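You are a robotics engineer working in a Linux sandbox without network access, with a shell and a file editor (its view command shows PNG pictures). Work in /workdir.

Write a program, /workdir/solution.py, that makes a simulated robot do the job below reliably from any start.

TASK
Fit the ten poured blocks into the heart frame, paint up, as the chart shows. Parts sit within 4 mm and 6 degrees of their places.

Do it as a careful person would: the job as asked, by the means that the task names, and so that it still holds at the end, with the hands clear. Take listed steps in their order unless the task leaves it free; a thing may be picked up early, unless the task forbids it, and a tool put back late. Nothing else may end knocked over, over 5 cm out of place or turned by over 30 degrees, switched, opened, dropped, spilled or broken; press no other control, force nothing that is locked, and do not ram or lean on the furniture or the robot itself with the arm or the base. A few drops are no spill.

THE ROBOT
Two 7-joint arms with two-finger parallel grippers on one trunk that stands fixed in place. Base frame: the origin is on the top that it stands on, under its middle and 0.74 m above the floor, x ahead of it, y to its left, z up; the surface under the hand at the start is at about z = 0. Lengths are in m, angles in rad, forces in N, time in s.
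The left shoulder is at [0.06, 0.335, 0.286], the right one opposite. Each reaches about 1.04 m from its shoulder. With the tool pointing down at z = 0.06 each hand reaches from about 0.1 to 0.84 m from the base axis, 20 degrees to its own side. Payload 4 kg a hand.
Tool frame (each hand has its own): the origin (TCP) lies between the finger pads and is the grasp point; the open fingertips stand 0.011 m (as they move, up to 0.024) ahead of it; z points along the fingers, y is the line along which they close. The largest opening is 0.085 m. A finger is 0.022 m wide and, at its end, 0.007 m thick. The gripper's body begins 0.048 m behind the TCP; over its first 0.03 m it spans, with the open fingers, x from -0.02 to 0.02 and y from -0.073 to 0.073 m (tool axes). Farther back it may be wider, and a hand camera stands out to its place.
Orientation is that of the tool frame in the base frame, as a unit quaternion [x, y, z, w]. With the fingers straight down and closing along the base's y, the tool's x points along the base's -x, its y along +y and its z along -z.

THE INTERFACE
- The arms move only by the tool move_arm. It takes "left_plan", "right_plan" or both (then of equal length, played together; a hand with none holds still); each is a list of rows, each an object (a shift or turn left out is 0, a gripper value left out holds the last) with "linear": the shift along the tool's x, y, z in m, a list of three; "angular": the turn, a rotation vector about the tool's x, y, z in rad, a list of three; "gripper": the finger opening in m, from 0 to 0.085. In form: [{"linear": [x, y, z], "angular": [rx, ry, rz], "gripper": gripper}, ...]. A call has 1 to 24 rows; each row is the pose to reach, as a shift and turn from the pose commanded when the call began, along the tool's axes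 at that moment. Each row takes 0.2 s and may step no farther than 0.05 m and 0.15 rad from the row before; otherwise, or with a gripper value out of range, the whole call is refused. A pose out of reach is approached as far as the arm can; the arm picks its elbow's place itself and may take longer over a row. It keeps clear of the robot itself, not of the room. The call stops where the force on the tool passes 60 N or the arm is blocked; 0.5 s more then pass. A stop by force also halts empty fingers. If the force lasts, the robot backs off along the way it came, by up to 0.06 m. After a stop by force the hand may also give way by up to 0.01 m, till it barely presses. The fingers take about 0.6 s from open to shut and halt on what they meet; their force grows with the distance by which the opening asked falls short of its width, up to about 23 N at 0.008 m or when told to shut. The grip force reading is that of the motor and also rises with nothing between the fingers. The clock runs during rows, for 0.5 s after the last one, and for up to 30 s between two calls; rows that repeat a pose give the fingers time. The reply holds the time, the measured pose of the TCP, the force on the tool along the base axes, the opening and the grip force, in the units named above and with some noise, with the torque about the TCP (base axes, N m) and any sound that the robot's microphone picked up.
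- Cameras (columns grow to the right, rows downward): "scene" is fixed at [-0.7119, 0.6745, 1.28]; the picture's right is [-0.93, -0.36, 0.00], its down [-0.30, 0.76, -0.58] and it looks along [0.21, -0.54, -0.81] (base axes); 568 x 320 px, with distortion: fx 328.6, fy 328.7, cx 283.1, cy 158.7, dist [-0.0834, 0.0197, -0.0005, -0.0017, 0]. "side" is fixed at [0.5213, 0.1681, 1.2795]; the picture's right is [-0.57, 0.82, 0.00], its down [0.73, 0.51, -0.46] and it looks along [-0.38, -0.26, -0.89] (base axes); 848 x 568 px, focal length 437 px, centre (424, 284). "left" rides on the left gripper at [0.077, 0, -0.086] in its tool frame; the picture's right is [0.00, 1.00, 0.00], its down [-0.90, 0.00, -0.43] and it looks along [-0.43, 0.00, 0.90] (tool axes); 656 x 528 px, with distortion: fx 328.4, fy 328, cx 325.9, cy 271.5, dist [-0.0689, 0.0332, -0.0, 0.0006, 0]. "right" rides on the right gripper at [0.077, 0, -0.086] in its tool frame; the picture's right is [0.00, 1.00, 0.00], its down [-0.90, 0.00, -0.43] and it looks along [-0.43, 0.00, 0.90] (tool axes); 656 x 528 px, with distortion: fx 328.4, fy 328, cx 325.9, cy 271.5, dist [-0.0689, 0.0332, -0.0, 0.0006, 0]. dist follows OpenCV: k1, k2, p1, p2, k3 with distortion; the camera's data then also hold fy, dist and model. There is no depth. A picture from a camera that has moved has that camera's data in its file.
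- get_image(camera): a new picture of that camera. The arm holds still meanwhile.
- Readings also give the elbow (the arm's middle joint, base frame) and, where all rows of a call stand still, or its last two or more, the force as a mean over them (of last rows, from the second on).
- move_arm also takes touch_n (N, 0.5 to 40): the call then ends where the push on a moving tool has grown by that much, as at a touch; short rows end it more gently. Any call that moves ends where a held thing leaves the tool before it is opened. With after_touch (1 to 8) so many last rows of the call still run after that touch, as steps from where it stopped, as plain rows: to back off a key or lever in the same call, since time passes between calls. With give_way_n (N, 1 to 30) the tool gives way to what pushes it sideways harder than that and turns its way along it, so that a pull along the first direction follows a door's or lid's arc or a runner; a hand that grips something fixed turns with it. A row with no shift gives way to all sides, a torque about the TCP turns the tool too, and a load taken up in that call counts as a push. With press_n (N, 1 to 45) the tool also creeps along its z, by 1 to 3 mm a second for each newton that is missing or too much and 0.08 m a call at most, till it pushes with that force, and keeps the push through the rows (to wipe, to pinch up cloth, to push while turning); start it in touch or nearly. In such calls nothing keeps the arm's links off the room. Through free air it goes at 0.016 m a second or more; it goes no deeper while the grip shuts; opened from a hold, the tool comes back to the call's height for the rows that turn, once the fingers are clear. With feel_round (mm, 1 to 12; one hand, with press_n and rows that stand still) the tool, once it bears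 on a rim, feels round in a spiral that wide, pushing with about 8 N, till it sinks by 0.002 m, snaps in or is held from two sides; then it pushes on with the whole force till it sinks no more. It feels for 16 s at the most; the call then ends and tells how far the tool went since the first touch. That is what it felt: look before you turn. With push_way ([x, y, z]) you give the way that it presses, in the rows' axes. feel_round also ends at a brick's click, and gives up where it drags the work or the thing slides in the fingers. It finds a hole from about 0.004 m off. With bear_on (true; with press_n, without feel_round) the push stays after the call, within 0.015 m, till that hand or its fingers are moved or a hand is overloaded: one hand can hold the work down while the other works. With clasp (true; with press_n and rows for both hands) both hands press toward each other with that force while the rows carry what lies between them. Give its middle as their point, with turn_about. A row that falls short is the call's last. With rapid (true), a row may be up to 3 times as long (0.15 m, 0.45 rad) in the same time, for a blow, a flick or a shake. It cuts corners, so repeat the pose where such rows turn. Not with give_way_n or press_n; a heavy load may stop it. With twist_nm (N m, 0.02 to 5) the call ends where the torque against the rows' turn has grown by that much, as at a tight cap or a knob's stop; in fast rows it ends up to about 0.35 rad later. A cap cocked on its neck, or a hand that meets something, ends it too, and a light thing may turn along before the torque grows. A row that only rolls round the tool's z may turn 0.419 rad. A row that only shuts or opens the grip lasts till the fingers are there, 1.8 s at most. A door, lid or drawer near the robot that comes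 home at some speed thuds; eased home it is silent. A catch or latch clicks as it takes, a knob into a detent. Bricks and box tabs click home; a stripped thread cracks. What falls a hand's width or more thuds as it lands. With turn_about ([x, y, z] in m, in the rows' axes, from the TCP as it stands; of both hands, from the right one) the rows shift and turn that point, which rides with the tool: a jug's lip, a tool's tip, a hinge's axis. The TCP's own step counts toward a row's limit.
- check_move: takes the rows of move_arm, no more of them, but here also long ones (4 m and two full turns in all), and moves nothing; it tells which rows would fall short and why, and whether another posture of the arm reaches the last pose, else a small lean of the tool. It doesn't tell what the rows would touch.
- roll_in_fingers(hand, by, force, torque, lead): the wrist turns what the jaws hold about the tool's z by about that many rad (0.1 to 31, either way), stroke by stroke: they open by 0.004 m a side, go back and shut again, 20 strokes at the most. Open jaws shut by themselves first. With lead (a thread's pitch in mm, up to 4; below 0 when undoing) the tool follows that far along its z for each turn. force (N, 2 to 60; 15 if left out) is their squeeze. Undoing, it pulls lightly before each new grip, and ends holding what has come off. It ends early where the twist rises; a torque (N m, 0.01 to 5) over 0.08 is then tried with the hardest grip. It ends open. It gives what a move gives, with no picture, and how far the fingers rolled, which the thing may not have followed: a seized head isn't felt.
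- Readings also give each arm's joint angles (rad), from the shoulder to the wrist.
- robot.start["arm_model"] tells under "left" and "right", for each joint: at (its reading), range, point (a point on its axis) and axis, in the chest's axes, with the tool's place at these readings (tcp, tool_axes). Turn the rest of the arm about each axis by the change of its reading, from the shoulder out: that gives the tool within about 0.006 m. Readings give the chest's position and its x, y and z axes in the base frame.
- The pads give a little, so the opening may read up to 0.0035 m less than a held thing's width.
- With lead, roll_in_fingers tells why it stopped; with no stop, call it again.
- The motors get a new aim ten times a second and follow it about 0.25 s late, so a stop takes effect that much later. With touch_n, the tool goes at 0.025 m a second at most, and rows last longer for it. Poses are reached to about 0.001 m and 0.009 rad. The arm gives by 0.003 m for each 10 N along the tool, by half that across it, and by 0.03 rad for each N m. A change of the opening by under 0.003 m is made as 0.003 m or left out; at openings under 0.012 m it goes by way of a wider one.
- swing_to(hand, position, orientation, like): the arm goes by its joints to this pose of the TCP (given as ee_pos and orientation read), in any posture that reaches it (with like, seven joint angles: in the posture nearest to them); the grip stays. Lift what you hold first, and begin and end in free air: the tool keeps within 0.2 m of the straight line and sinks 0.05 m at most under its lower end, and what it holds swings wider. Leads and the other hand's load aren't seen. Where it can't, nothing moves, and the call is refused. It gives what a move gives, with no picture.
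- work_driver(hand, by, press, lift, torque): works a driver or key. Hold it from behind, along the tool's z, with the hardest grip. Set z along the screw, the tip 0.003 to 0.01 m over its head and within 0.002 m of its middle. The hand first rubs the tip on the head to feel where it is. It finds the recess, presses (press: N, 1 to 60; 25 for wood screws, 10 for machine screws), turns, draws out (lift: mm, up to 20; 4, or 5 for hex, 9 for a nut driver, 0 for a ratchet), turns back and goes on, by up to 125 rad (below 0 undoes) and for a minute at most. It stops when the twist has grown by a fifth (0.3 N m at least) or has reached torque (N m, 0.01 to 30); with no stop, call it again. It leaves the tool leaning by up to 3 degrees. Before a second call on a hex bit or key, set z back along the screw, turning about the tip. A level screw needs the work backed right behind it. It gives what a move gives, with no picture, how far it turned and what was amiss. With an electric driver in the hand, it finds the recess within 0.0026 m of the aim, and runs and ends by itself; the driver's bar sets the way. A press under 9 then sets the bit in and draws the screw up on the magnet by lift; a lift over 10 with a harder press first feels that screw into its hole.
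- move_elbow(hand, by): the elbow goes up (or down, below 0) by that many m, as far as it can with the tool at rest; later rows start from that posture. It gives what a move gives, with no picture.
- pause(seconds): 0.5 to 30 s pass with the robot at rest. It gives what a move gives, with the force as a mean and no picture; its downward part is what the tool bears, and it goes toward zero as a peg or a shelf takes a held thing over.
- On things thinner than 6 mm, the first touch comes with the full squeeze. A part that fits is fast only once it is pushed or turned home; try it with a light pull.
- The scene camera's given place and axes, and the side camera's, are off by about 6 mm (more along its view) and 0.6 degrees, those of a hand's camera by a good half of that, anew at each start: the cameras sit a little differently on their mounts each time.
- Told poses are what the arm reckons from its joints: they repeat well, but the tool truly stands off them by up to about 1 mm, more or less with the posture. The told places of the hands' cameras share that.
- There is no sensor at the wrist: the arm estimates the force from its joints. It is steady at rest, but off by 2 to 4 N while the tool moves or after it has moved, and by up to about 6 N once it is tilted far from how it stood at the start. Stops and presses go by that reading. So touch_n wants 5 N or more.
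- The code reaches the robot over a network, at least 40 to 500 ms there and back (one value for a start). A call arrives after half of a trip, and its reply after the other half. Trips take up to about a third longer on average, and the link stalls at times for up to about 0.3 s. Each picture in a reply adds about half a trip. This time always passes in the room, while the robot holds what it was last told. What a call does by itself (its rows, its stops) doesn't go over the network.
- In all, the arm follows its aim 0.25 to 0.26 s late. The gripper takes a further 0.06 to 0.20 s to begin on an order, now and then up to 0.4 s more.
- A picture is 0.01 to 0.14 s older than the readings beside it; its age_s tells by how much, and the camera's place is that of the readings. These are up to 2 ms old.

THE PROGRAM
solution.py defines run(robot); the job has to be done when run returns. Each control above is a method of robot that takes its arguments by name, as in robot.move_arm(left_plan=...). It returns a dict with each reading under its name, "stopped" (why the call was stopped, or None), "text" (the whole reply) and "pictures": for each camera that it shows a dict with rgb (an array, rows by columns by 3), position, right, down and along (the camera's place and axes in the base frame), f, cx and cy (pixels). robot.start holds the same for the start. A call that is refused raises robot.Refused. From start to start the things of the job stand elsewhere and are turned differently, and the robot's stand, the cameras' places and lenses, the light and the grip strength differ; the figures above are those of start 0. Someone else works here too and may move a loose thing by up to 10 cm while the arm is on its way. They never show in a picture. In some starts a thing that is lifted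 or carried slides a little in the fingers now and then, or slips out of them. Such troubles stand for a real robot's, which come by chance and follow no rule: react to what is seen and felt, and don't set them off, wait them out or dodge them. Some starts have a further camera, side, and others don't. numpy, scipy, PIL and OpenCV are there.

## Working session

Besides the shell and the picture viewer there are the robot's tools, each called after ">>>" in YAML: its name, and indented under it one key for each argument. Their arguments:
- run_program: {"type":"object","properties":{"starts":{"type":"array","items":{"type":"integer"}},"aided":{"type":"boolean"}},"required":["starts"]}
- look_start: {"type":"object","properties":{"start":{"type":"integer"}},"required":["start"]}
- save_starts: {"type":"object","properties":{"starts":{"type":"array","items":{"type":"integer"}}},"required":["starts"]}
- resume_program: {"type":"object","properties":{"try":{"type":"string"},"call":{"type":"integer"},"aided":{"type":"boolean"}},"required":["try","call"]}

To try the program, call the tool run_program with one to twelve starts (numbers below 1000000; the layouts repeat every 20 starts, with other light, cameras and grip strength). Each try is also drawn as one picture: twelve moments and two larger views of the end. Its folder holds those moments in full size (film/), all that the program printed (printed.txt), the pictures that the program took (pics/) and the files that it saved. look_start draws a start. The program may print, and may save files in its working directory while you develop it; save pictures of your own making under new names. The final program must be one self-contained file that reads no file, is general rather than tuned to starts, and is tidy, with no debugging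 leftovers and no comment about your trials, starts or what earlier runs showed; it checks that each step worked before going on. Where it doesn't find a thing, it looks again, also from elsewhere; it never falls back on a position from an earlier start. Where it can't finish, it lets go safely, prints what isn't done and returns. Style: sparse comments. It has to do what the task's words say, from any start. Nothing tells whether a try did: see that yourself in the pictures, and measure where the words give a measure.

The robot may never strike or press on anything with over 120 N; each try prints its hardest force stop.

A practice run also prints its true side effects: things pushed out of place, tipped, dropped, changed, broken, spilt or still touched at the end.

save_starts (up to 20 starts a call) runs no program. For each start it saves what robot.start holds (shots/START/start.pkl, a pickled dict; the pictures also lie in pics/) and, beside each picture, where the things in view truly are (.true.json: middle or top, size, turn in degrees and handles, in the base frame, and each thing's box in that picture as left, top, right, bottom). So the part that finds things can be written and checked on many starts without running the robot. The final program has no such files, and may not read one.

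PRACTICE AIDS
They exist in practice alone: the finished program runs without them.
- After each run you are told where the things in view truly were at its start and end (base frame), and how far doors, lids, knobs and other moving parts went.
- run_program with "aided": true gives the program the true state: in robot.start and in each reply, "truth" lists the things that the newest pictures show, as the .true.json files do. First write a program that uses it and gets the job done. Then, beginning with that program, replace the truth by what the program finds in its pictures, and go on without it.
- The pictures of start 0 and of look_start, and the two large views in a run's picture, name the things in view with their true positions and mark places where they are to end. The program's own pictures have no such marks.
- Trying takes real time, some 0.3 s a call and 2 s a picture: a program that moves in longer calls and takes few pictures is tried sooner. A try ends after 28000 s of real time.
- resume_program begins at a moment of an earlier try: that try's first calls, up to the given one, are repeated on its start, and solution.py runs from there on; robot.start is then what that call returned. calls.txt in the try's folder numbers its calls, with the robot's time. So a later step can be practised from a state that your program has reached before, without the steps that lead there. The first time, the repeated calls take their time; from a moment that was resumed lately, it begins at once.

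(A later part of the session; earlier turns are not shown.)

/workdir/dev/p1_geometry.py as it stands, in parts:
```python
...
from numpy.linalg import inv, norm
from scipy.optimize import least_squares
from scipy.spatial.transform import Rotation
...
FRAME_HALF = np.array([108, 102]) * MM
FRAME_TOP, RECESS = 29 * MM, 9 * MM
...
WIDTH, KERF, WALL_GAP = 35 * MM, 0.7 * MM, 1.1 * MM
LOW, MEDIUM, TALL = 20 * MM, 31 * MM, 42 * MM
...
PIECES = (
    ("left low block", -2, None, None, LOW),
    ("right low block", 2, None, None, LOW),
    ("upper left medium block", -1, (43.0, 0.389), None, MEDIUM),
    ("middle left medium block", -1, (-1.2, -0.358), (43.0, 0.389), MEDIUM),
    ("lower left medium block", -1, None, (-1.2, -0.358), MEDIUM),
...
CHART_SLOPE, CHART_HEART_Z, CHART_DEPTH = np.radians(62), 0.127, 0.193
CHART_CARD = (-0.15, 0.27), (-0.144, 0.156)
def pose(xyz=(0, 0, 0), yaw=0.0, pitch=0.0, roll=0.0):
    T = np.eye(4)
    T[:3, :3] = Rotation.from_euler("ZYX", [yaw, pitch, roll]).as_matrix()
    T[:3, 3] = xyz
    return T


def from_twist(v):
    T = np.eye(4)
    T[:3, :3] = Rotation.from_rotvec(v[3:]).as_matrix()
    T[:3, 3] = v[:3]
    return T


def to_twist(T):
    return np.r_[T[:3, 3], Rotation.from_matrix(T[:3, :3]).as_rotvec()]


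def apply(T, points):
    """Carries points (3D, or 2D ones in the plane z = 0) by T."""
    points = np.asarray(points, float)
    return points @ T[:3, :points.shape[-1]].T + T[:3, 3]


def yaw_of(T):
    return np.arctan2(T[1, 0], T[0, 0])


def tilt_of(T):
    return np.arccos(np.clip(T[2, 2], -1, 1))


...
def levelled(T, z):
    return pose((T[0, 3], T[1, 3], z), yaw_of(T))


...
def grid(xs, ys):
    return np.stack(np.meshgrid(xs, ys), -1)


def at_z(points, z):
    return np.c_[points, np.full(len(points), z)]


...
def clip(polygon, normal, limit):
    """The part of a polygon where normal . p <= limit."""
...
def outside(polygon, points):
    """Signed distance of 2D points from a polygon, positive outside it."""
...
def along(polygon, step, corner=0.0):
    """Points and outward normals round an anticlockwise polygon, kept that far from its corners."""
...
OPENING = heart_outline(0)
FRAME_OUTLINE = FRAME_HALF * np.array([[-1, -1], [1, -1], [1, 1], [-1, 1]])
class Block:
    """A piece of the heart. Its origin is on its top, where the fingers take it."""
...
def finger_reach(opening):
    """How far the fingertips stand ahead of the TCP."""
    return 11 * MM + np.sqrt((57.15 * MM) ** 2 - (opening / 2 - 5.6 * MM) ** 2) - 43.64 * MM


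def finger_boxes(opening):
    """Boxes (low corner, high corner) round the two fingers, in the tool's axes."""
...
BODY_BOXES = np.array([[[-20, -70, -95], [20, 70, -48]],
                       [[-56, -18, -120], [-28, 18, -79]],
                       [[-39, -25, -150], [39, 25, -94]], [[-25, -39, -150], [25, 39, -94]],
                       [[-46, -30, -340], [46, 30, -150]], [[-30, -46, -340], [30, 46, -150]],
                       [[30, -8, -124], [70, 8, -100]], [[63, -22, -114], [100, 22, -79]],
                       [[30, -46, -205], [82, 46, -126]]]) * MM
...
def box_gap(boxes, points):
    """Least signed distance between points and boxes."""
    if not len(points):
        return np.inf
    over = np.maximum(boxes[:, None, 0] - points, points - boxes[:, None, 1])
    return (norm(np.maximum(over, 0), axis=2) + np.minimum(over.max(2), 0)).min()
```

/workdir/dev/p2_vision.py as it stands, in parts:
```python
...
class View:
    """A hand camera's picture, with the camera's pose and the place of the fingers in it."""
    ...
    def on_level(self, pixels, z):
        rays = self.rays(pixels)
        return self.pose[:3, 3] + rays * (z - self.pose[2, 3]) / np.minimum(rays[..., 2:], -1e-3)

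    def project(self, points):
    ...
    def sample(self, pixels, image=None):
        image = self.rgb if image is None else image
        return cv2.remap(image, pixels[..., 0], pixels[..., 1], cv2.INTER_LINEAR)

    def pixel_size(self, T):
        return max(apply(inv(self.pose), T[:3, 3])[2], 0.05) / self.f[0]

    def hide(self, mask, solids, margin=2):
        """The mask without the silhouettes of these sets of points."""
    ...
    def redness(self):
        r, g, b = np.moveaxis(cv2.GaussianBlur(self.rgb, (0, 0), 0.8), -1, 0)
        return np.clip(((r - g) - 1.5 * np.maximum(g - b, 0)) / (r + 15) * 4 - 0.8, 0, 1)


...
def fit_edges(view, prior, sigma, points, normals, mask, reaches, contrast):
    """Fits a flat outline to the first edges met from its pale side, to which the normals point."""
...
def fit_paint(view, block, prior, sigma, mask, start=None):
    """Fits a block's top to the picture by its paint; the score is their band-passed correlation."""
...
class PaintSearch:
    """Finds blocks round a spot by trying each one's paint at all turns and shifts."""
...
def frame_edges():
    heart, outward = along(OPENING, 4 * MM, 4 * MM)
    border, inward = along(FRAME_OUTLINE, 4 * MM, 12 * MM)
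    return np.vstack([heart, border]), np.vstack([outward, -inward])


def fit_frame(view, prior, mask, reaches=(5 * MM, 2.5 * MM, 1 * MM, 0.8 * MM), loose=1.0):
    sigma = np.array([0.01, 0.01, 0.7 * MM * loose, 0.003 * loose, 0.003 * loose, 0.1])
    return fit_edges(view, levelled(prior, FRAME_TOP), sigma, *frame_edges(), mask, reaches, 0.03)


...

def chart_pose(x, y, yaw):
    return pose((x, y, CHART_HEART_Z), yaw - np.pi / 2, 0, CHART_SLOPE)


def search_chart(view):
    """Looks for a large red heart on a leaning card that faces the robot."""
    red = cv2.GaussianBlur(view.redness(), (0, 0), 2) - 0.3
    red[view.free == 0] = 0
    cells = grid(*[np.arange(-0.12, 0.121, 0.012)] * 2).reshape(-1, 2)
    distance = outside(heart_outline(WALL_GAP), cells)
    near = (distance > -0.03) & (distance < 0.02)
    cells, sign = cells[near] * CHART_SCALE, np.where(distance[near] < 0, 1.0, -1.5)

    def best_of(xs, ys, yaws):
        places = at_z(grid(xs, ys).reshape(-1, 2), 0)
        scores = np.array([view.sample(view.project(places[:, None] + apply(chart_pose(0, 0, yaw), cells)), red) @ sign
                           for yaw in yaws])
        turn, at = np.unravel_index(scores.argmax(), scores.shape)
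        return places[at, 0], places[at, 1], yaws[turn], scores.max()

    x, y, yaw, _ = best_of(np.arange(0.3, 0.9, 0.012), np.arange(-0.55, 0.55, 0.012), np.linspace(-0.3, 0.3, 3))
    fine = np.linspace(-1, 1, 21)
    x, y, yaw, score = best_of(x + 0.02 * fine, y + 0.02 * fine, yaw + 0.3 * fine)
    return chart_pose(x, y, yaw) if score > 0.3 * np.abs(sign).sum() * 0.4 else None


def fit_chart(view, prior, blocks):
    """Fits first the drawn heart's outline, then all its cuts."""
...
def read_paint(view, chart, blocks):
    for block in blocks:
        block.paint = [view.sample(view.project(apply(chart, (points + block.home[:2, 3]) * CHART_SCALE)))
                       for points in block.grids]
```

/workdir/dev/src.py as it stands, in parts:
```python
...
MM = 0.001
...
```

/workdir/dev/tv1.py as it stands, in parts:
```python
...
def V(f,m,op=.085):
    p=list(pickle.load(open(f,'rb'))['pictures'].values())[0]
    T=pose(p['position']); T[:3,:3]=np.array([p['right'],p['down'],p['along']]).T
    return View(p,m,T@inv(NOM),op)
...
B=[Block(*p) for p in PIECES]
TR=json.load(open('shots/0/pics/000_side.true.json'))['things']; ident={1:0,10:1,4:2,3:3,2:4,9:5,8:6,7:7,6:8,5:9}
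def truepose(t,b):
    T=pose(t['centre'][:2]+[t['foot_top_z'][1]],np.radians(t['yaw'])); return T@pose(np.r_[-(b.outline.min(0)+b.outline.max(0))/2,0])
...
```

View /workdir/v/b.png

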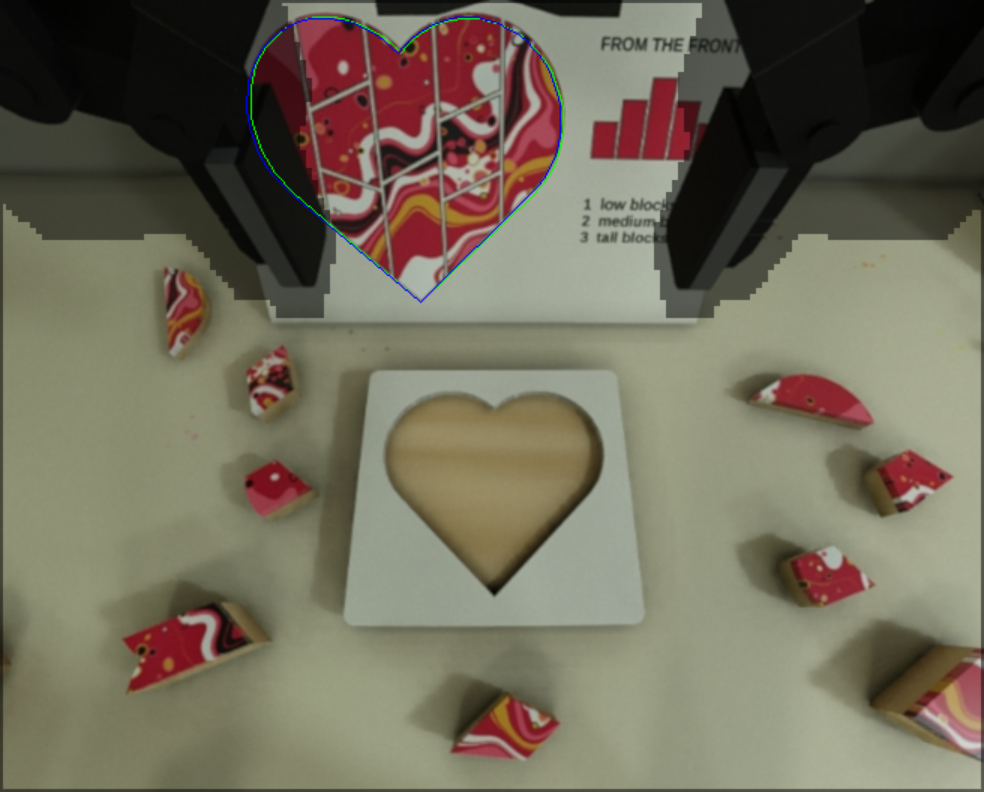

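```bash
cd /workdir; cat >> dev/tv1.py <<'E'
def load_paint():
    v=V('runs/003_start0/shot_001_chart.pkl',m); f=fit_chart(v,chart_pose(.6,-.135,0),B); read_paint(v,f.pose,B)
E
cat > dev/t.py <<'E'
import sys; sys.path.insert(0,'dev')
from tv1 import *
load_paint()
res={}
for f in sorted(glob.glob('runs/005_start0/shot_*_b*.pkl')):
    k=int(f.split('_b')[-1][:-4]); b=B[ident[k]]; v=V(f,m); T=truepose(TR[k],b)
    T=fit_paint(v,b,T,np.array([.005,.005,.002,.003,.003,.1]),v.free).pose
    P,N=along(b.outline,1*MM,2*MM); eye=apply(inv(T),v.pose[:3,3])
    far=((P-eye[:2])*N).sum(1)/eye[2]>0.03
    s=np.arange(2.5,-2.5,-.05)*MM
    pr=v.sample(v.project(apply(T,P[:,None]+N[:,None]*s[:,None])))
    o=pr[:,8:20].mean(1); i=pr[:,-26:-20].mean(1); d=o-i
    w=((pr-i[:,None])*d[:,None]).sum(2)/(d**2).sum(1)[:,None]
    kk=(w<.5).argmax(1); off=s[kk]/MM+.025
    ok=far&(norm(d,axis=1)>50)
    for j in np.nonzero(ok)[0]: res.setdefault((ident[k],j),[]).append(off[j])
for n,b in enumerate(B):
    P,N=along(b.outline,1*MM,2*MM); ang=np.degrees(np.arctan2(N[:,1],N[:,0]))
    seg=np.r_[0,np.cumsum(np.abs(np.diff(ang))>12)]
    out=[]
    for g in np.unique(seg):
        idx=np.nonzero(seg==g)[0]; parts=np.array_split(idx,max(2,len(idx)//18))
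        out.append('%4.0f:'%ang[idx[len(idx)//2]]+'/'.join(('%.2f'%np.median(x) if (x:=sum([res.get((n,j),[]) for j in p],[])) else '-') for p in parts))
    print(n,b.name,' '.join(out))
E
python3 dev/t.py
```

```text
0 left low block  145:0.23/0.08/0.03 -143:0.08/0.13/0.13   -0:-0.10/-0.17/-0.20/-0.17/-0.02
1 right low block   -1:-0.67/-0.07/-0.07/0.05/0.08/0.18/0.15 -180:-0.07/0.23/-0.07/-0.02/-0.02
2 upper left medium block   88:0.13/0.18 -180:-0.07/-0.07  -69:-0.02/-0.02   -0:0.03/0.03
3 middle left medium block -180:-0.02/0.03 -110:0.13/0.18   -0:-0.07/-0.17  111:-0.12/-0.17
4 lower left medium block -180:-0.02/0.03 -135:-0.02/0.03   -0:-0.32/-0.27   70:-0.17/-0.12
5 upper right medium block   -0:0.08/0.03   92:0.03/0.03 -180:-0.22/-0.22  -67:0.03/0.08
6 middle right medium block   -0:-0.12/0.03  113:-0.02/-0.02 -180:-0.10/-0.05  -65:-0.02/-0.02
7 lower right medium block  -45:-0.37/-0.32   -0:-0.32/-0.20  115:0.13/0.18 -180:-/-
8 upper tall block   -0:0.13/0.28/0.23  123:0.38/-0.37   57:0.55/0.38  180:0.03/0.03/0.08/-0.07  -63:0.23/0.28
9 lower tall block  -45:0.13/-0.05   -0:0.08/0.03/-0.12/-0.17  117:-0.57/-0.42  180:-0.12/-0.12/-0.12 -135:0.33/0.28
```

```bash
cd /workdir; cat > dev/p3_arm.py <<'E'


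# A stance is the tool's x, y, z, its yaw (unwound) and its lean about the line of closing.
DOWN = np.diag([-1.0, 1.0, -1.0, 1.0])
WRIST, REACH = 0.31, (0.25, 0.72)


class Setback(Exception):
    """A step did not work; it may be tried again."""


def tool_at(stance):
    return pose(stance[:3], stance[3], stance[4]) @ DOWN


def stance_of(tool):
    return np.r_[tool[:3, 3], Rotation.from_matrix((tool @ DOWN)[:3, :3]).as_euler("ZYX")[:2]]


def raised(stance, dz):
    return stance + [0, 0, dz, 0, 0]


def stance_for(T, held):
    """The stance that brings a thing, held at that pose in the tool, to the pose T."""
    stance = stance_of(T @ inv(held))
    stance[:3] += T[:3, 3] - (tool_at(stance) @ held)[:3, 3]
    return stance


def in_steps(stances, step, turn):
    steps = []
    for a, b in zip(stances, stances[1:]):
        count = int(max(norm((b - a)[:3]) / step, norm((b - a)[3:]) / turn) + 0.999)
        steps.extend(np.linspace(a, b, max(count, 1) + 1)[1:])
    return steps


class Arm:
    def __init__(self, robot, name):
        self.robot, self.name, self.side = robot, name, 1 if name == "left" else -1
        joints = np.array(robot.start["arm_model"][name]["point"]) + robot.start["chest position"]
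        self.shoulder = np.r_[joints[0, :2], joints[1, 2]]
        self.mount, self.calibrated = np.eye(4), False
        self.read(robot.start)

    def read(self, reply):
        self.tool = pose(reply[self.name + "_ee_pos"])
        self.tool[:3, :3] = Rotation.from_quat(reply[self.name + "_orientation"]).as_matrix()
        self.opening = reply[self.name + "_grip_width"]
        self.stance = self.unwound(stance_of(self.tool), reply[self.name + "_joint angles"][6])

    def wrist(self, stance):
        return apply(tool_at(stance), [0, 0, -WRIST]) - self.shoulder

    def roll(self, stance):
        """The angle that the last joint takes, roughly."""
        x, y, _ = self.wrist(stance)
        return np.pi - self.side * (stance[3] - np.arctan2(y, x))

    def unwound(self, stance, roll=0.0):
        turns = np.round((self.roll(stance) - roll) / (2 * np.pi))
        return stance + [0, 0, 0, self.side * 2 * np.pi * turns, 0]

    def upright(self, point, roll):
        """A stance with the fingers straight down, as near to the point as the arm reaches."""
        way = point[:2] - self.shoulder[:2]
        rise = point[2] + WRIST - self.shoulder[2]
        radius = np.clip(norm(way), REACH[0] + 0.02, np.sqrt((REACH[1] - 0.03) ** 2 - rise ** 2))
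        yaw = np.arctan2(way[1], way[0]) + self.side * (np.pi - roll)
        return np.r_[self.shoulder[:2] + way * radius / norm(way), point[2], yaw, 0]

    def strain(self, stance):
        """How awkward a stance is; infinite where it is out of reach."""
        wrist = self.wrist(stance)
        spare = min(norm(wrist) - REACH[0], REACH[1] - norm(wrist))
        if spare < 0:
            return np.inf
        nearest = np.clip(-self.shoulder[:2] @ wrist[:2] / (wrist[:2] @ wrist[:2]), 0, 1)
        past_mast = norm(self.shoulder[:2] + nearest * wrist[:2])
        return 20 * max(0.05 - spare, 0) + 60 * max(0.14 - past_mast, 0) + 5 * max(abs(self.roll(stance)) - 2.6, 0)

    def arc(self, start, goal, bulge):
        """Stances round the shoulder from one stance to another."""
        ends = [stance[:2] - self.shoulder[:2] for stance in (start, goal)]
        t = np.linspace(0, 1, 7)
        radius = np.interp(t, [0, 1], [norm(end) for end in ends]) + bulge * np.sin(np.pi * t)
        angle = np.interp(t, [0, 1], [np.arctan2(end[1], end[0]) for end in ends])
        stances = np.linspace(start, goal, len(t))
        stances[:, :2] = self.shoulder[:2] + radius[:, None] * np.c_[np.cos(angle), np.sin(angle)]
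        return stances

    def rows(self, stances, **extra):
        rows, last = [], np.zeros(3)
        for stance in stances:
            twist = to_twist(inv(self.tool) @ tool_at(stance))
            axis = twist[3:] / (norm(twist[3:]) + 1e-12)
            last = twist[3:] + axis * 2 * np.pi * np.round((last - twist[3:]) @ axis / (2 * np.pi))
            rows.append(dict(linear=twist[:3].tolist(), angular=last.tolist(), **extra))
        return {self.name + "_plan": rows}

    def reaches(self, stances):
        picked = [stances[int(k)] for k in np.linspace(0, len(stances) - 1, min(len(stances), 24)).round()]
        try:
            return "fall short" not in self.robot.check_move(**self.rows(picked))["text"]
        except self.robot.Refused:
            return False

    def follow(self, stances, step=0.04, opening=None, **guards):
        """Moves through the stances; tells whether the arm got there without being stopped."""
        extra = {} if opening is None else {"gripper": float(opening)}
        while len(stances):
            steps = in_steps([self.stance, *stances], step, min(0.125, 8 * step))
            now, stances = steps[:23], steps[23:]
            reply = self.robot.move_arm(**self.rows(now, **extra), **guards)
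            self.read(reply)
            if reply["stopped"] or np.abs((self.stance - now[-1]) * [1, 1, 1, 0.1, 0.1]).max() > 0.008:
                return False
        return True

    def grip(self, opening):
        self.read(self.robot.move_arm(**{self.name + "_plan": [{"gripper": float(opening)}] * 2}))

    def view(self):
        picture = self.robot.get_image(camera=self.name)["pictures"][self.name]
        return View(picture, self.mount, self.tool, self.opening)


def fit_mount(sightings):
    """The camera's true pose on its told one, from (view, fit) pairs of the frame at several turns."""
    corners = FRAME_OUTLINE * 0.7
    seen = [(view.told, apply(inv(view.pose) @ fit.pose, corners)) for view, fit in sightings]
    first = sightings[0][1].pose

    def misfit(v):
        frame = apply(pose((v[6], v[7], FRAME_TOP), v[8]), corners)
        errors = [(apply(told @ from_twist(v[:6]), points) - frame) / [1, 1, 2] for told, points in seen]
        return np.r_[np.ravel(errors), v[:3] * 0.15, v[3:6] * 0.08] / MM

    best = least_squares(misfit, np.r_[np.zeros(6), first[:2, 3], yaw_of(first)], x_scale=0.01)
    return from_twist(best.x[:6]), np.sqrt((best.fun[:-6] ** 2).mean()) * MM
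E
cat > dev/p4_scene.py <<'E'


TOLERANCE = 3.5 * MM, np.radians(5)


def post(x, y, radius, height):
    angles = np.arange(16) * np.pi / 8
    ring = [x, y] + radius * np.c_[np.cos(angles), np.sin(angles)]
    return np.vstack([at_z(ring, z) for z in np.arange(height, 0, -0.015)] + [[x, y, height]])


def frame_shell():
    top = grid(*[np.linspace(-half, half, 28) for half in FRAME_HALF]).reshape(-1, 2)
    top = np.vstack([top[outside(OPENING, top) > 0], along(OPENING, 3 * MM)[0]])
    return np.vstack([at_z(top, 0), at_z(along(FRAME_OUTLINE, 6 * MM)[0], -FRAME_TOP / 2)])


class Scene:
    """Where the things are, as far as the pictures have shown."""
    FRAME_SHELL = frame_shell()

    def __init__(self):
        self.blocks = [Block(*piece) for piece in PIECES]
        self.frame = self.chart = self.search = self.held = None
        self.frame_seen = False
        self.measured = set()
        self.strangers = []
        self.fixed = post(0, 0, 0.05, 0.13)

    def set_chart(self, chart):
        self.chart = chart
        card = apply(chart, grid(*[np.linspace(*span, 24) for span in CHART_CARD]).reshape(-1, 2))
        back = apply(pose(yaw=yaw_of(chart)), [0, 1, 0])
        behind = card + back * (CHART_DEPTH - (card @ back - (card @ back).min()))[:, None] * (1 - card[:, 2:] / card[:, 2].max())
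        self.chart_shell = np.vstack([card, behind, (card + behind) / 2])
        self.fixed = np.vstack([post(0, 0, 0.05, 0.13), self.chart_shell])

    def standing(self, but=None):
        return [b for b in self.blocks if b.pose is not None and b is not but and b is not self.held]

    def in_frame(self, but=None):
        return [b for b in self.standing(but) if self.on_frame(b.pose[:3, 3])]

    def on_frame(self, point):
        return self.frame is not None and (np.abs(apply(inv(self.frame), point)[:2]) < FRAME_HALF).all()

    def placed(self, block):
        if block.pose is None or block is self.held:
            return False
        off = inv(self.frame @ block.home) @ block.pose
        middle = (block.outline.min(0) + block.outline.max(0)) / 2
        shift = apply(off, middle)[:2] - middle
        return (norm(shift) < TOLERANCE[0] and abs(yaw_of(off)) < TOLERANCE[1]
                and off[2, 3] < 2.5 * MM and tilt_of(off) < 0.07)

    def obstacles(self, but=None):
        points = [self.fixed] + [apply(b.pose, b.shell) for b in self.standing(but)]
        points += [post(*spot[:2], 0.035, spot[2] + 0.015) for spot in self.strangers]
        return np.vstack(points + ([] if self.frame is None else [apply(self.frame, self.FRAME_SHELL)]))

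    def mask(self, view, block=None):
        """Where the picture is not hidden by the hand or by blocks that reach higher than this one."""
        level = FRAME_TOP if block is None else block.pose[2, 3] + 3 * MM
        others = [b for b in self.blocks if b.pose is not None and b is not block and b.pose[2, 3] > level]
        solids = [b.corners(b.pose, min(b.height, b.pose[2, 3] - level + 3 * MM)) for b in others]
        return view.hide(view.free, solids)

    def observe(self, view, calibrated):
        self.measured = set()
        self.track_frame(view, calibrated)
        for block in self.standing():
            self.track_block(view, block, calibrated)
        if self.search is not None:
            self.find_blocks(view)

    def track_frame(self, view, calibrated):
        loose = 1.0 if calibrated else 6.0
        fit = None
        if self.frame is not None:
            mask = self.mask(view)
            fit = fit_frame(view, self.frame, mask, loose)
            if fit.seen < 0.2:
                self.frame_seen = False
                return
        if fit is None or fit.score < 0.6:
            solids = [b.corners(inv(self.frame) @ b.pose, b.height - RECESS) for b in self.in_frame()]
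            free = view.hide(view.free, [self.held.corners(self.held.pose)] if self.held else [])
            fit = search_frame(view, free, solids, loose)
        self.frame_seen = fit is not None and fit.spread[:2].max() < 1.5 * MM * loose
        if self.frame_seen:
            for block in self.in_frame():
                block.pose = fit.pose @ inv(self.frame) @ block.pose
            self.frame = fit.pose

    def resting(self, block, T):
        """The pose with its height and tilt set right, if the block stands on the table or in the recess."""
        if self.on_frame(T[:3, 3]):
            level = self.frame @ levelled(inv(self.frame) @ T, block.height - RECESS)
        else:
            level = levelled(T, block.height)
        return level if abs(T[2, 3] - level[2, 3]) < 4 * MM and tilt_of(T) < 0.07 else T

    def track_block(self, view, block, calibrated):
        framed = self.on_frame(block.pose[:3, 3])
        if framed and not (self.frame_seen and calibrated):
            return
        near = view.pixel_size(block.pose) < 0.9 * MM and calibrated
        sigma = np.array([0.005, 0.005, 0.002, 0.04, 0.04, 0.1] if near else [0.005, 0.005, 0.001, 0.01, 0.01, 0.1])
        fit = fit_paint(view, block, block.pose, sigma, self.mask(view, block))
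        if fit.score > 0.8 and fit.seen > 0.4:
            if near or not framed:
                block.pose = fit.pose
            if near:
                self.measured.add(block)
        elif fit.score < 0.6 and fit.seen > 0.7 and near and not (framed and self.held):
            block.pose = None

    def red_spots(self, view):
        """The places of painted things in the picture that are not known."""
        solids = [b.corners(b.pose) for b in self.blocks if b.pose is not None] + [self.chart_shell]
        free = view.hide(view.free, solids, 9)
        red = cv2.morphologyEx((view.redness() > 0.5).astype(np.uint8) * free, cv2.MORPH_OPEN, np.ones((2, 2)))
        size = max(int(0.012 * view.f[0] / view.pose[2, 3]), 3)
        count, labels = cv2.connectedComponents(cv2.dilate(red, cv2.getStructuringElement(cv2.MORPH_ELLIPSE, (size, size))))
        spots = []
        for label in range(1, count):
            pixels = np.argwhere((labels == label) & (red > 0))[:, ::-1]
            points = view.on_level(pixels, MEDIUM)
            spot = (points.min(0) + points.max(0)) / 2
            area = len(pixels) * view.pixel_size(pose(spot)) ** 2
            if area > 120 * MM ** 2 and -0.15 < spot[0] < 0.72 and abs(spot[1]) < 0.72:
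                spots.append(spot)
        return spots, free

    def find_blocks(self, view):
        spots, free = self.red_spots(view)
        for spot in spots:
            missing = [b for b in self.blocks if b.pose is None]
            if missing:
                self.identify(view, view.project(spot), missing)
        if all(b.pose is not None for b in self.blocks):
            self.strangers = []
            return
        spots, _ = self.red_spots(view)
        unseen = [s for s in self.strangers if not view.sample(view.project(post(*s[:2], 0.02, s[2])[None]), view.free).all()]
        known = [b.pose[:3, 3] for b in self.standing()] + spots
        self.strangers = spots + [s for s in unseen if all(norm((s - k)[:2]) > 0.04 for k in known)]

    def identify(self, view, pixel, missing):
        floor = FRAME_TOP - RECESS / 2 if self.on_frame(view.on_level(pixel, MEDIUM + FRAME_TOP)) else 0
        guesses = []
        for height in {b.height for b in missing}:
            spot = view.on_level(pixel, floor + height)
            guesses += self.search.guesses(view, spot, [b for b in missing if b.height == height])
        guesses.sort(key=lambda guess: -guess[0])
        sigma = np.array([0.01, 0.01, 0.01, 0.15, 0.15, 0.2] if floor else [0.01, 0.01, 0.002, 0.02, 0.02, 0.2])
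        fits = [(fit_paint(view, block, T, sigma, view.free), block) for _, block, T in guesses[:5]]
        fit, block = max(fits, key=lambda pair: pair[0].score * (pair[0].seen > 0.7))
        if fit.score > 0.88 and fit.seen > 0.7:
            block.pose = fit.pose

    def gaps(self, block, offsets):
        """The least gap round a block that is set into the frame at these offsets from its place."""
        places = block.home[:2, 3] + offsets[:, None]
        gaps = [-outside(OPENING, block.rim + places), outside(block.outline, OPENING - places)]
        for other in self.in_frame(block):
            outline = apply(inv(self.frame) @ other.pose, other.outline)[:, :2]
            if outside(outline, block.rim + block.home[:2, 3]).min() < 0.015:
                gaps += [outside(outline, block.rim + places), outside(block.outline, outline - places)]
        return np.hstack(gaps).min(1)

    def best_offset(self, block, span, merit):
        best = np.zeros(2)
        for step, count in ((span / 6, 6), (span / 24, 4)):
            offsets = best + grid(*[np.arange(-count, count + 1) * step] * 2).reshape(-1, 2)
            gaps = self.gaps(block, offsets)
            k = merit(offsets, gaps).argmax()
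            best = offsets[k]
        return best, gaps[k]

    def entry(self, block):
        """The offset at which a block has most room to go in, and that room."""
        return self.best_offset(block, 6 * MM, lambda offsets, gaps: np.minimum(gaps, 3 * MM) - 0.08 * norm(offsets, axis=1))

    def seat(self, block):
        """The offset at which a block leaves most room for those still to come."""
        later = [b for b in self.blocks if b.strip == block.strip and b is not block and not self.placed(b)]
        away = np.sign(sum(np.sign(block.home[1, 3] - b.home[1, 3]) for b in later))
        push = np.array([np.sign(block.strip), 0.6 * away])

        def merit(offsets, gaps):
            distance = norm(offsets, axis=1)
            return (offsets @ push - 0.15 * distance + 6 * np.minimum(gaps - 0.15 * MM, 0)
                    - 3 * np.maximum(distance - 2.3 * MM, 0))

        return self.best_offset(block, 3 * MM, merit)[0]
E
python3 - <<'E'
s=open('/workdir/dev/p2_vision.py').read()
a=s.index("def fit_frame("); b=s.index("def chart_pose")
s=s[:a]+'''def fit_frame(view, prior, mask, loose, reaches=(5 * MM, 2.5 * MM, 1 * MM, 0.8 * MM)):
    sigma = np.array([0.01, 0.01, 0.7 * MM * loose, 0.003 * loose, 0.003 * loose, 0.1])
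    return fit_edges(view, levelled(prior, FRAME_TOP), sigma, *frame_edges(), mask, reaches, 0.03)


def search_frame(view, free, solids, loose):
    """Looks for a pale, colourless plate with a coloured heart in it, and with these solids on it."""
    cell = 4 * MM
    xs, ys = np.arange(-0.05, 0.75, cell), np.arange(-0.7, 0.7, cell)
    pixels = view.project(apply(pose((0, 0, FRAME_TOP)), grid(xs, ys)))
    rgb = view.sample(pixels, cv2.GaussianBlur(view.rgb, (0, 0), 1.0))
    seen = view.sample(pixels, free) > 0
    if seen.sum() < 2000:
        return None
    warmth = (rgb[..., 0] - rgb[..., 2]) / (rgb.sum(2) + 20)
    table = np.median(warmth[seen])
    pale = (np.clip((table - warmth) / 0.04, -1, 1) * seen * (rgb.sum(2) > 120)).astype(np.float32)
    span = np.arange(-38, 39) * cell
    heart, plate = outside(OPENING, grid(span, span)) < 0, outside(FRAME_OUTLINE, grid(span, span))
    shape = np.where(heart, -1.0, np.where(plate < 0, 1.0, -0.7 * (plate < 0.02))).astype(np.float32)
    guesses = []
    for degrees in range(0, 360, 4):
        turned = cv2.warpAffine(shape, cv2.getRotationMatrix2D((38, 38), -degrees, 1), shape.shape)
        _, best, _, (i, j) = cv2.minMaxLoc(cv2.matchTemplate(pale, turned, cv2.TM_CCORR))
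        guesses.append((best, pose((xs[i + 38], ys[j + 38], FRAME_TOP), np.radians(degrees))))
    guesses.sort(key=lambda guess: -guess[0])
    fits = [fit_frame(view, T, view.hide(free, [apply(T, solid) for solid in solids]), loose,
                      (9 * MM, 6 * MM, 3 * MM, 1.5 * MM, 1 * MM)) for _, T in guesses[:6]]
    best = max(fits, key=lambda fit: fit.score)
    return best if best.score > 0.7 and best.seen > 0.35 else None


'''+s[b:]
s=s.replace("np.linspace(-0.3, 0.3, 3))","np.linspace(-0.2, 0.2, 3))").replace("yaw + 0.3 * fine)\n    return chart_pose(x, y, yaw) if score > 0.3 * np.abs(sign).sum() * 0.4 else None","yaw + 0.15 * fine)\n    return score / np.abs(sign).sum(), chart_pose(x, y, yaw)")
open('/workdir/dev/p2_vision.py','w').write(s)
E
cat > dev/p5_job.py <<'E'


GRIP_DEPTH, OPEN, HOVER = 9 * MM, 56 * MM, 45 * MM
Grasp = namedtuple("Grasp", "cost arm stance opening held")


def hand_gap(stance, opening, points):
    """The least gap between the hand and these points or the table."""
    tool = tool_at(stance)
    boxes = np.vstack([finger_boxes(opening), BODY_BOXES])
    local = apply(inv(tool), points)
    near = (norm(local[:, :2], axis=1) < 0.14) & (local[:, 2] < 0.06)
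    lowest = tool[2, 3] + np.minimum(boxes[:, 0] * tool[2, :3], boxes[:, 1] * tool[2, :3]).sum(1).min()
    return min(box_gap(boxes, local[near]), lowest)


def load_gap(block, T, points):
    """The least gap between a carried block's box and these points."""
    box = np.array([[[*block.outline.min(0), -block.height], [*block.outline.max(0), 0]]])
    local = apply(inv(T), points)
    return box_gap(box, local[norm(local, axis=1) < 0.12])


def grasp_pose(flip, lean, shift, depth):
    """The tool's pose in a block's axes, with its fingertips that deep below the top."""
    return pose((0, shift, -depth), flip * np.pi / 2, lean) @ DOWN @ pose((0, 0, -finger_reach(WIDTH)))


class Job:
    def __init__(self, robot):
        self.arms = [Arm(robot, "left"), Arm(robot, "right")]
        self.scene = Scene()
        self.arm = None
        self.held = None

    # Moving and looking

    def route(self, arm, start, goal, opening, load=None):
        """Stances that lead clear of all things from start to goal; load is (block, its pose in the tool)."""
        points = self.scene.obstacles(load and load[0])
        lowest = min(start[2], goal[2])
        for rise, bulge in sorted(itertools.product((0, 0.015, 0.03, 0.06, 0.12, 0.2, 0.28), (0, -0.07, 0.07, -0.14)),
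                                  key=lambda way: 3 * way[0] + abs(way[1])):
            arc = arm.arc(start, goal, bulge)
            arc[:, 2] = np.maximum(arc[:, 2], lowest + rise)
            if any(np.isinf(arm.strain(stance)) for stance in arc[1:-1]) and (bulge or rise):
                continue
            way = [start, *arc, goal]
            if all(hand_gap(stance, opening, points) > 0.012
                   and (not load or load_gap(load[0], tool_at(stance) @ load[1], points) > 0.005)
                   for stance in in_steps(list(arc), 0.02, 0.2)):
                return [s for s, before in zip(way[1:], way) if norm(s - before) > 1e-6] or [goal]
        return None

    def travel(self, arm, goal, opening=None):
        load = (self.scene.held, self.held) if self.scene.held and arm is self.arm else None
        way = self.route(arm, arm.stance, goal, max(arm.opening, opening or 0), load)
        if way is None:
            raise Setback("there is no clear way")
        if not arm.follow(way, 0.03 if load else 0.045, opening):
            raise Setback("the move was cut short")

    def park(self, arm):
        spot = arm.upright(np.array([0.24, 0.56 * arm.side, 0.36]), 0)
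        if norm(arm.stance[:3] - spot[:3]) > 0.03:
            self.travel(arm, arm.upright(spot[:3], np.clip(arm.roll(arm.stance), -2, 2)))

    def use(self, arm):
        for other in self.arms:
            if other is not arm:
                self.park(other)
        self.arm = arm

    def look(self, arm):
        view = arm.view()
        if self.scene.held and arm is self.arm:
            self.measure_held(view)
        self.scene.observe(view, arm.calibrated)
        return view

    def look_at(self, point, height, roll=None, arm=None):
        """Takes a picture from above the point with the arm that gets there best."""
        point = np.r_[point[:2], height]
        if arm is None:
            arm = min(self.arms, key=lambda a: norm(a.upright(point, 0)[:3] - point) - 0.05 * (a is self.arm)
                      + 0.02 * a.strain(a.upright(point, 0)))
        self.use(arm)
        roll = np.clip(arm.roll(arm.stance), -2.2, 2.2) if roll is None else roll
        points = self.scene.obstacles(self.scene.held)
        for rise, turn in itertools.product((0, 0.06, 0.14, 0.24), (0, 1, -1)):
            stance = arm.upright(point + [0, 0, rise], np.clip(roll + turn, -2.5, 2.5))
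            if hand_gap(stance, arm.opening, points) > 0.025:
                break
        self.travel(arm, stance)
        return self.look(arm)

    # Finding the things

    def survey(self):
        """Reads the chart, then finds the frame and the blocks in pictures from high up."""
        views = []
        for arm in self.arms:
            for stance in ([0.34, 0.24, 0.40, 0.15, -0.5], [0.28, 0.25, 0.40, 0.15, 0.2]):
                stance = arm.unwound(stance * np.array([1, arm.side, 1, arm.side, 1]))
                arm.follow([raised(arm.stance, max(0.33 - arm.stance[2], 0)), stance], 0.045, 0.085)
                views.append(arm.view())
        self.read_chart(views)
        self.scene.search = PaintSearch(self.scene.blocks)
        for view in views:
            self.scene.observe(view, False)

    def read_chart(self, views):
        scene = self.scene
        for attempt in range(6):
            score, chart = max((search_chart(view) for view in views), key=lambda found: found[0])
            arm = self.arms[int(chart[1, 3] < 0) ^ (attempt // 2 % 2)]
            self.use(arm)
            if score > 0.15:
                scene.set_chart(chart)
                yaw = yaw_of(chart) + np.pi / 2
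                spot = apply(pose(chart[:3, 3], yaw), [-0.065, 0, 0.165 + 0.02 * (attempt % 2)])
                self.travel(arm, arm.unwound(np.r_[spot, yaw, -0.55]))
            else:
                arm.follow([arm.unwound(np.array([0.3, 0.3 * arm.side * (attempt % 2), 0.42, 0.3 * arm.side, -0.6]))])
            views = [arm.view()]
            fit = max((fit_chart(views[0], T, scene.blocks) for T in (chart, search_chart(views[0])[1])),
                      key=lambda fit: fit.score)
            if fit.score > 0.8 and fit.seen > 0.93:
                scene.set_chart(fit.pose)
                read_paint(views[0], fit.pose, scene.blocks)
                return
        raise Setback("the chart could not be read")

    def sweep(self, done):
        """Looks over the whole table, bit by bit, until done() holds."""
        for x, y in ((0.33, -0.12), (0.33, 0.15), (0.42, 0.42), (0.12, 0.6), (0.12, 0.08), (0.12, -0.08),
                     (0.42, -0.42), (0.12, -0.6)):
            if done():
                return
            self.look_at(np.array([x, y]), 0.3, 0.0)
        if not done():
            raise Setback("it is nowhere to be seen")

    def find_frame(self, arm=None):
        scene = self.scene
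        if scene.frame is not None:
            for height in (0.19, 0.3):
                self.look_at(scene.frame[:3, 3], height, arm=arm)
                if scene.frame_seen:
                    return
        if scene.held:
            raise Setback("the frame is not where it was")
        self.sweep(lambda: scene.frame_seen)

    def find_block(self, block):
        scene = self.scene
        for height, roll in ((0.17, None), (0.14, -1.5), (0.2, 1.5)):
            for spot in sorted(scene.strangers, key=lambda spot: norm(spot - self.arm.stance[:3])):
                if block.pose is None and any(norm(spot - s) < 0.05 for s in scene.strangers):
                    self.look_at(spot, height, roll)
        self.sweep(lambda: block.pose is not None)

    def calibrate(self, arm):
        """Finds how the arm's camera sits, by looking at the frame from three sides."""
        for _ in range(3):
            sightings = []
            start = 1.9 * np.sign(arm.roll(arm.stance) + 1e-6)
            for height, roll in ((0.22, start), (0.15, 0), (0.19, -start)):
                view = self.look_at(self.scene.frame[:3, 3], height, roll, arm)
                fit = fit_frame(view, self.scene.frame, self.scene.mask(view), 10)
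                if fit.score > 0.7 and fit.seen > 0.4:
                    sightings.append((view, fit))
            if len(sightings) == 3:
                mount, error = fit_mount(sightings)
                if error < 0.8 * MM:
                    arm.mount, arm.calibrated = mount, True
                    self.look(arm)
                    return
            self.find_frame()
        raise Setback("the camera could not be calibrated")

    # Choosing a grasp

    def cost_at(self, arm, stance, opening, points, needed):
        strain = arm.strain(stance)
        if np.isinf(strain):
            return strain
        gap = hand_gap(stance, opening, points)
        return strain + 150 * max(needed + 0.006 - gap, 0) if gap > needed else np.inf

    def grasps(self, block, T, leans=(0,), shifts=(0,)):
        """The ways to take a block that stands at T, best first."""
        points = self.scene.obstacles(block)
        found = []
        for arm, flip, lean, shift in itertools.product(self.arms, (1, -1), leans, shifts):
            depth = min(block.height - 4 * MM - 11 * MM * abs(np.sin(lean)), 13 * MM) if lean else GRIP_DEPTH
            stance = arm.unwound(stance_of(T @ grasp_pose(flip, lean, shift, depth)))
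            cost, opening = min((self.cost_at(arm, stance, opening, points, 0.5 * MM) + 40 * (OPEN - opening), opening)
                                for opening in (OPEN, 44 * MM))
            cost += (arm.strain(raised(stance, HOVER)) / 2 + 2 * abs(lean) + 60 * abs(shift) + 0.8 * (arm is not self.arm)
                     + 0.05 * abs(stance[3] - arm.stance[3]))
            if np.isfinite(cost):
                found.append(Grasp(cost, arm, stance, opening, inv(tool_at(stance)) @ T))
        return sorted(found, key=lambda grasp: grasp.cost)

    def direct_plans(self, block, T):
        """Pairs of a grasp and the stance at which it puts the block in its place, best first."""
        plans = []
        for grasp in self.grasps(block, T):
            goal = grasp.arm.unwound(stance_for(self.scene.frame @ block.home, grasp.held))
            cost = self.cost_at(grasp.arm, goal, OPEN, self.scene.fixed, 0.006) + 0.1 * abs(goal[3] - grasp.stance[3])
            if np.isfinite(cost):
                plans.append((grasp._replace(cost=grasp.cost + cost), goal))
        return sorted(plans, key=lambda plan: plan[0].cost)

    def free_spots(self, arm, block, held, start):
        """Poses on the table, nearest first, at which this hold can leave the block for a direct grasp."""
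        scene = self.scene
        points = scene.obstacles(block)
        spots = grid(np.arange(0.14, 0.52, 0.025), np.arange(-0.5, 0.51, 0.025)).reshape(-1, 2)
        room = cKDTree(points[:, :2]).query(spots)[0] - norm(block.outline, axis=1).max()
        detour = norm(spots - start[:2], axis=1) + 0.5 * norm(spots - scene.frame[:2, 3], axis=1)
        order = np.argsort(detour + 8 * np.maximum(0.04 - room, 0))
        yaw = yaw_of(tool_at(start) @ held)
        for k, turn in itertools.product(order[room[order] > 0.012], (0, 0.8, -0.8, 1.6, -1.6)):
            T = pose((*spots[k], block.height), yaw + turn)
            goal = arm.unwound(stance_for(T, held))
            if self.cost_at(arm, goal, OPEN, points, 0.002) < 0.8:
                plans = self.direct_plans(block, T)
                if plans and plans[0][0].cost < 2.0:
                    yield T, goal

    def plans(self, block):
        """Grasps with their goals: in the frame if it can be, else on a spot from where it can."""
        T = self.scene.resting(block, block.pose)
        direct = self.direct_plans(block, T) if tilt_of(T) < 0.1 else []
        for grasp, goal in direct:
            if grasp.cost < 4:
                yield grasp, goal, None
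        for grasp in self.grasps(block, T, (0, 0.25, -0.25, 0.45, -0.45, 0.65, -0.65, 0.85, -0.85), (0, 0.008, -0.008))[:16]:
            for spot, goal in itertools.islice(self.free_spots(grasp.arm, block, grasp.held, grasp.stance), 1):
                yield grasp, goal, spot
        for grasp, goal in direct:
            yield grasp, goal, None

    def carrying(self, stance, block, held):
        """The stance, lifted till the block's foot is above all other blocks."""
        tops = [TALL] + [b.pose[2, 3] for b in self.scene.standing(block)]
        foot = block.corners(tool_at(stance) @ held)[:, 2].min()
        return raised(stance, max(max(tops) + 7 * MM - foot, 0))

    def feasible(self, block, grasp, goal):
        arm = grasp.arm
        hover = raised(grasp.stance, HOVER)
        up, over = (self.carrying(stance, block, grasp.held) for stance in (grasp.stance, goal))
        there = self.route(arm, arm.stance, hover, max(arm.opening, grasp.opening))
        back = self.route(arm, up, over, WIDTH, (block, grasp.held))
        return bool(there and back) and arm.reaches([*there, grasp.stance, up, *back, goal])

    # Handling a block

    def measure_held(self, view):
        block, arm = self.scene.held, self.arm
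        prior = arm.tool @ self.held
        sigma = np.array([0.001, 0.004, 0.003, 0.15, 0.01, 0.02])
        starts = [prior] + [prior @ pose((0, y, z), roll=roll) for y, z, roll in
                            itertools.product((0, -0.005, 0.005), (0, -0.005), (0, -0.25, 0.25))][1:]
        for start in starts:
            fit = fit_paint(view, block, prior, sigma, view.free, start)
            if fit.score > 0.85:
                block.pose, self.held = fit.pose, inv(arm.tool) @ fit.pose
                return
        raise Setback("the block is not seen in the fingers")

    def pick(self, block, grasp):
        arm, scene = grasp.arm, self.scene
        for _ in range(4):
            self.travel(arm, raised(grasp.stance, HOVER), grasp.opening)
            self.look(arm)
            if block not in scene.measured:
                block.pose = None
                self.look(arm)
                raise Setback("the block is not where it was")
            stance = arm.unwound(stance_for(scene.resting(block, block.pose), grasp.held), arm.roll(arm.stance))
            moved = np.abs((stance - grasp.stance) * [1, 1, 1, 0.1, 0.1]).max()
            grasp = grasp._replace(stance=stance)
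            if moved > 0.02 or hand_gap(stance, grasp.opening, scene.obstacles(block)) < 0:
                raise Setback("the block has been moved")
            if moved < 0.01:
                break
        if not arm.follow([raised(stance, HOVER - 0.01), stance], 0.005, touch_n=8):
            raise Setback("the fingers met something on the way down")
        arm.grip(0.0)
        if abs(arm.opening - WIDTH + 1.5 * MM) > 3.5 * MM:
            arm.grip(grasp.opening)
            raise Setback("the fingers did not close on the block's sides")
        scene.held, self.held = block, grasp.held
        if not arm.follow([self.carrying(arm.stance, block, self.held)], 0.015):
            raise Setback("the lift was cut short")
        self.look(arm)

    def release(self, opening=OPEN):
        arm, block = self.arm, self.scene.held
        block.pose = arm.tool @ self.held
        arm.grip(opening)
        self.scene.held = None
        arm.follow([raised(arm.stance, 0.012)], 0.006)
        arm.follow([raised(arm.stance, HOVER)], 0.025)
        self.look(arm)

    def set_down(self, block, spot):
        arm = self.arm
        self.travel(arm, self.carrying(arm.unwound(stance_for(spot, self.held)), block, self.held))
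        self.look(arm)
        if load_gap(block, spot, self.scene.obstacles(block)) < 0.003:
            raise Setback("the spot is not free")
        goal = arm.unwound(stance_for(spot, self.held), arm.roll(arm.stance))
        arm.follow([raised(goal, 0.008)], 0.005, touch_n=8)
        arm.follow([raised(goal, -1.5 * MM)], 0.0015, touch_n=6)
        if arm.stance[2] > goal[2] + 4 * MM:
            raise Setback("the block did not get down to the table")
        self.release()

    def aim(self, block, offset, rise=0.0):
        """The stance that brings the held block to this offset from its place."""
        T = self.scene.frame @ pose((*offset, rise)) @ block.home
        return stance_for(levelled(T, T[2, 3]), self.held)

    def line_up(self, block):
        """Brings the block over its way in, as seen with the frame in one picture."""
        arm, scene = self.arm, self.scene
        self.travel(arm, self.carrying(arm.unwound(self.aim(block, scene.entry(block)[0])), block, self.held))
        for _ in range(7):
            self.look(arm)
            if not scene.frame_seen:
                self.find_frame(arm)
            offset, room = scene.entry(block)
            goal = arm.unwound(self.aim(block, offset), arm.roll(arm.stance))
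            if room < 0.2 * MM:
                raise Setback("there is no room for the block")
            if abs(goal[4]) > 0.2 or hand_gap(goal, WIDTH, scene.obstacles(block)) < -1.0 * MM:
                raise Setback("the block sits badly in the fingers")
            tops = [FRAME_TOP] + [b.pose[2, 3] for b in scene.in_frame(block) if abs(b.strip - block.strip) < 2]
            hover = raised(goal, max(tops) - (FRAME_TOP - RECESS) + 4 * MM)
            error = np.abs((arm.stance - hover) * [1, 1, 0.3, 0.05, 0.03])
            if norm(error[:2]) + error[3] < max(0.4 * room, 0.6 * MM) and error[2:].max() < 1.0 * MM:
                return goal
            if error.max() > 0.012:
                self.travel(arm, self.carrying(arm.unwound(goal), block, self.held))
            elif not arm.follow([np.r_[hover[:2], max(hover[2], arm.stance[2] - 0.005), hover[3:]], hover], 0.008):
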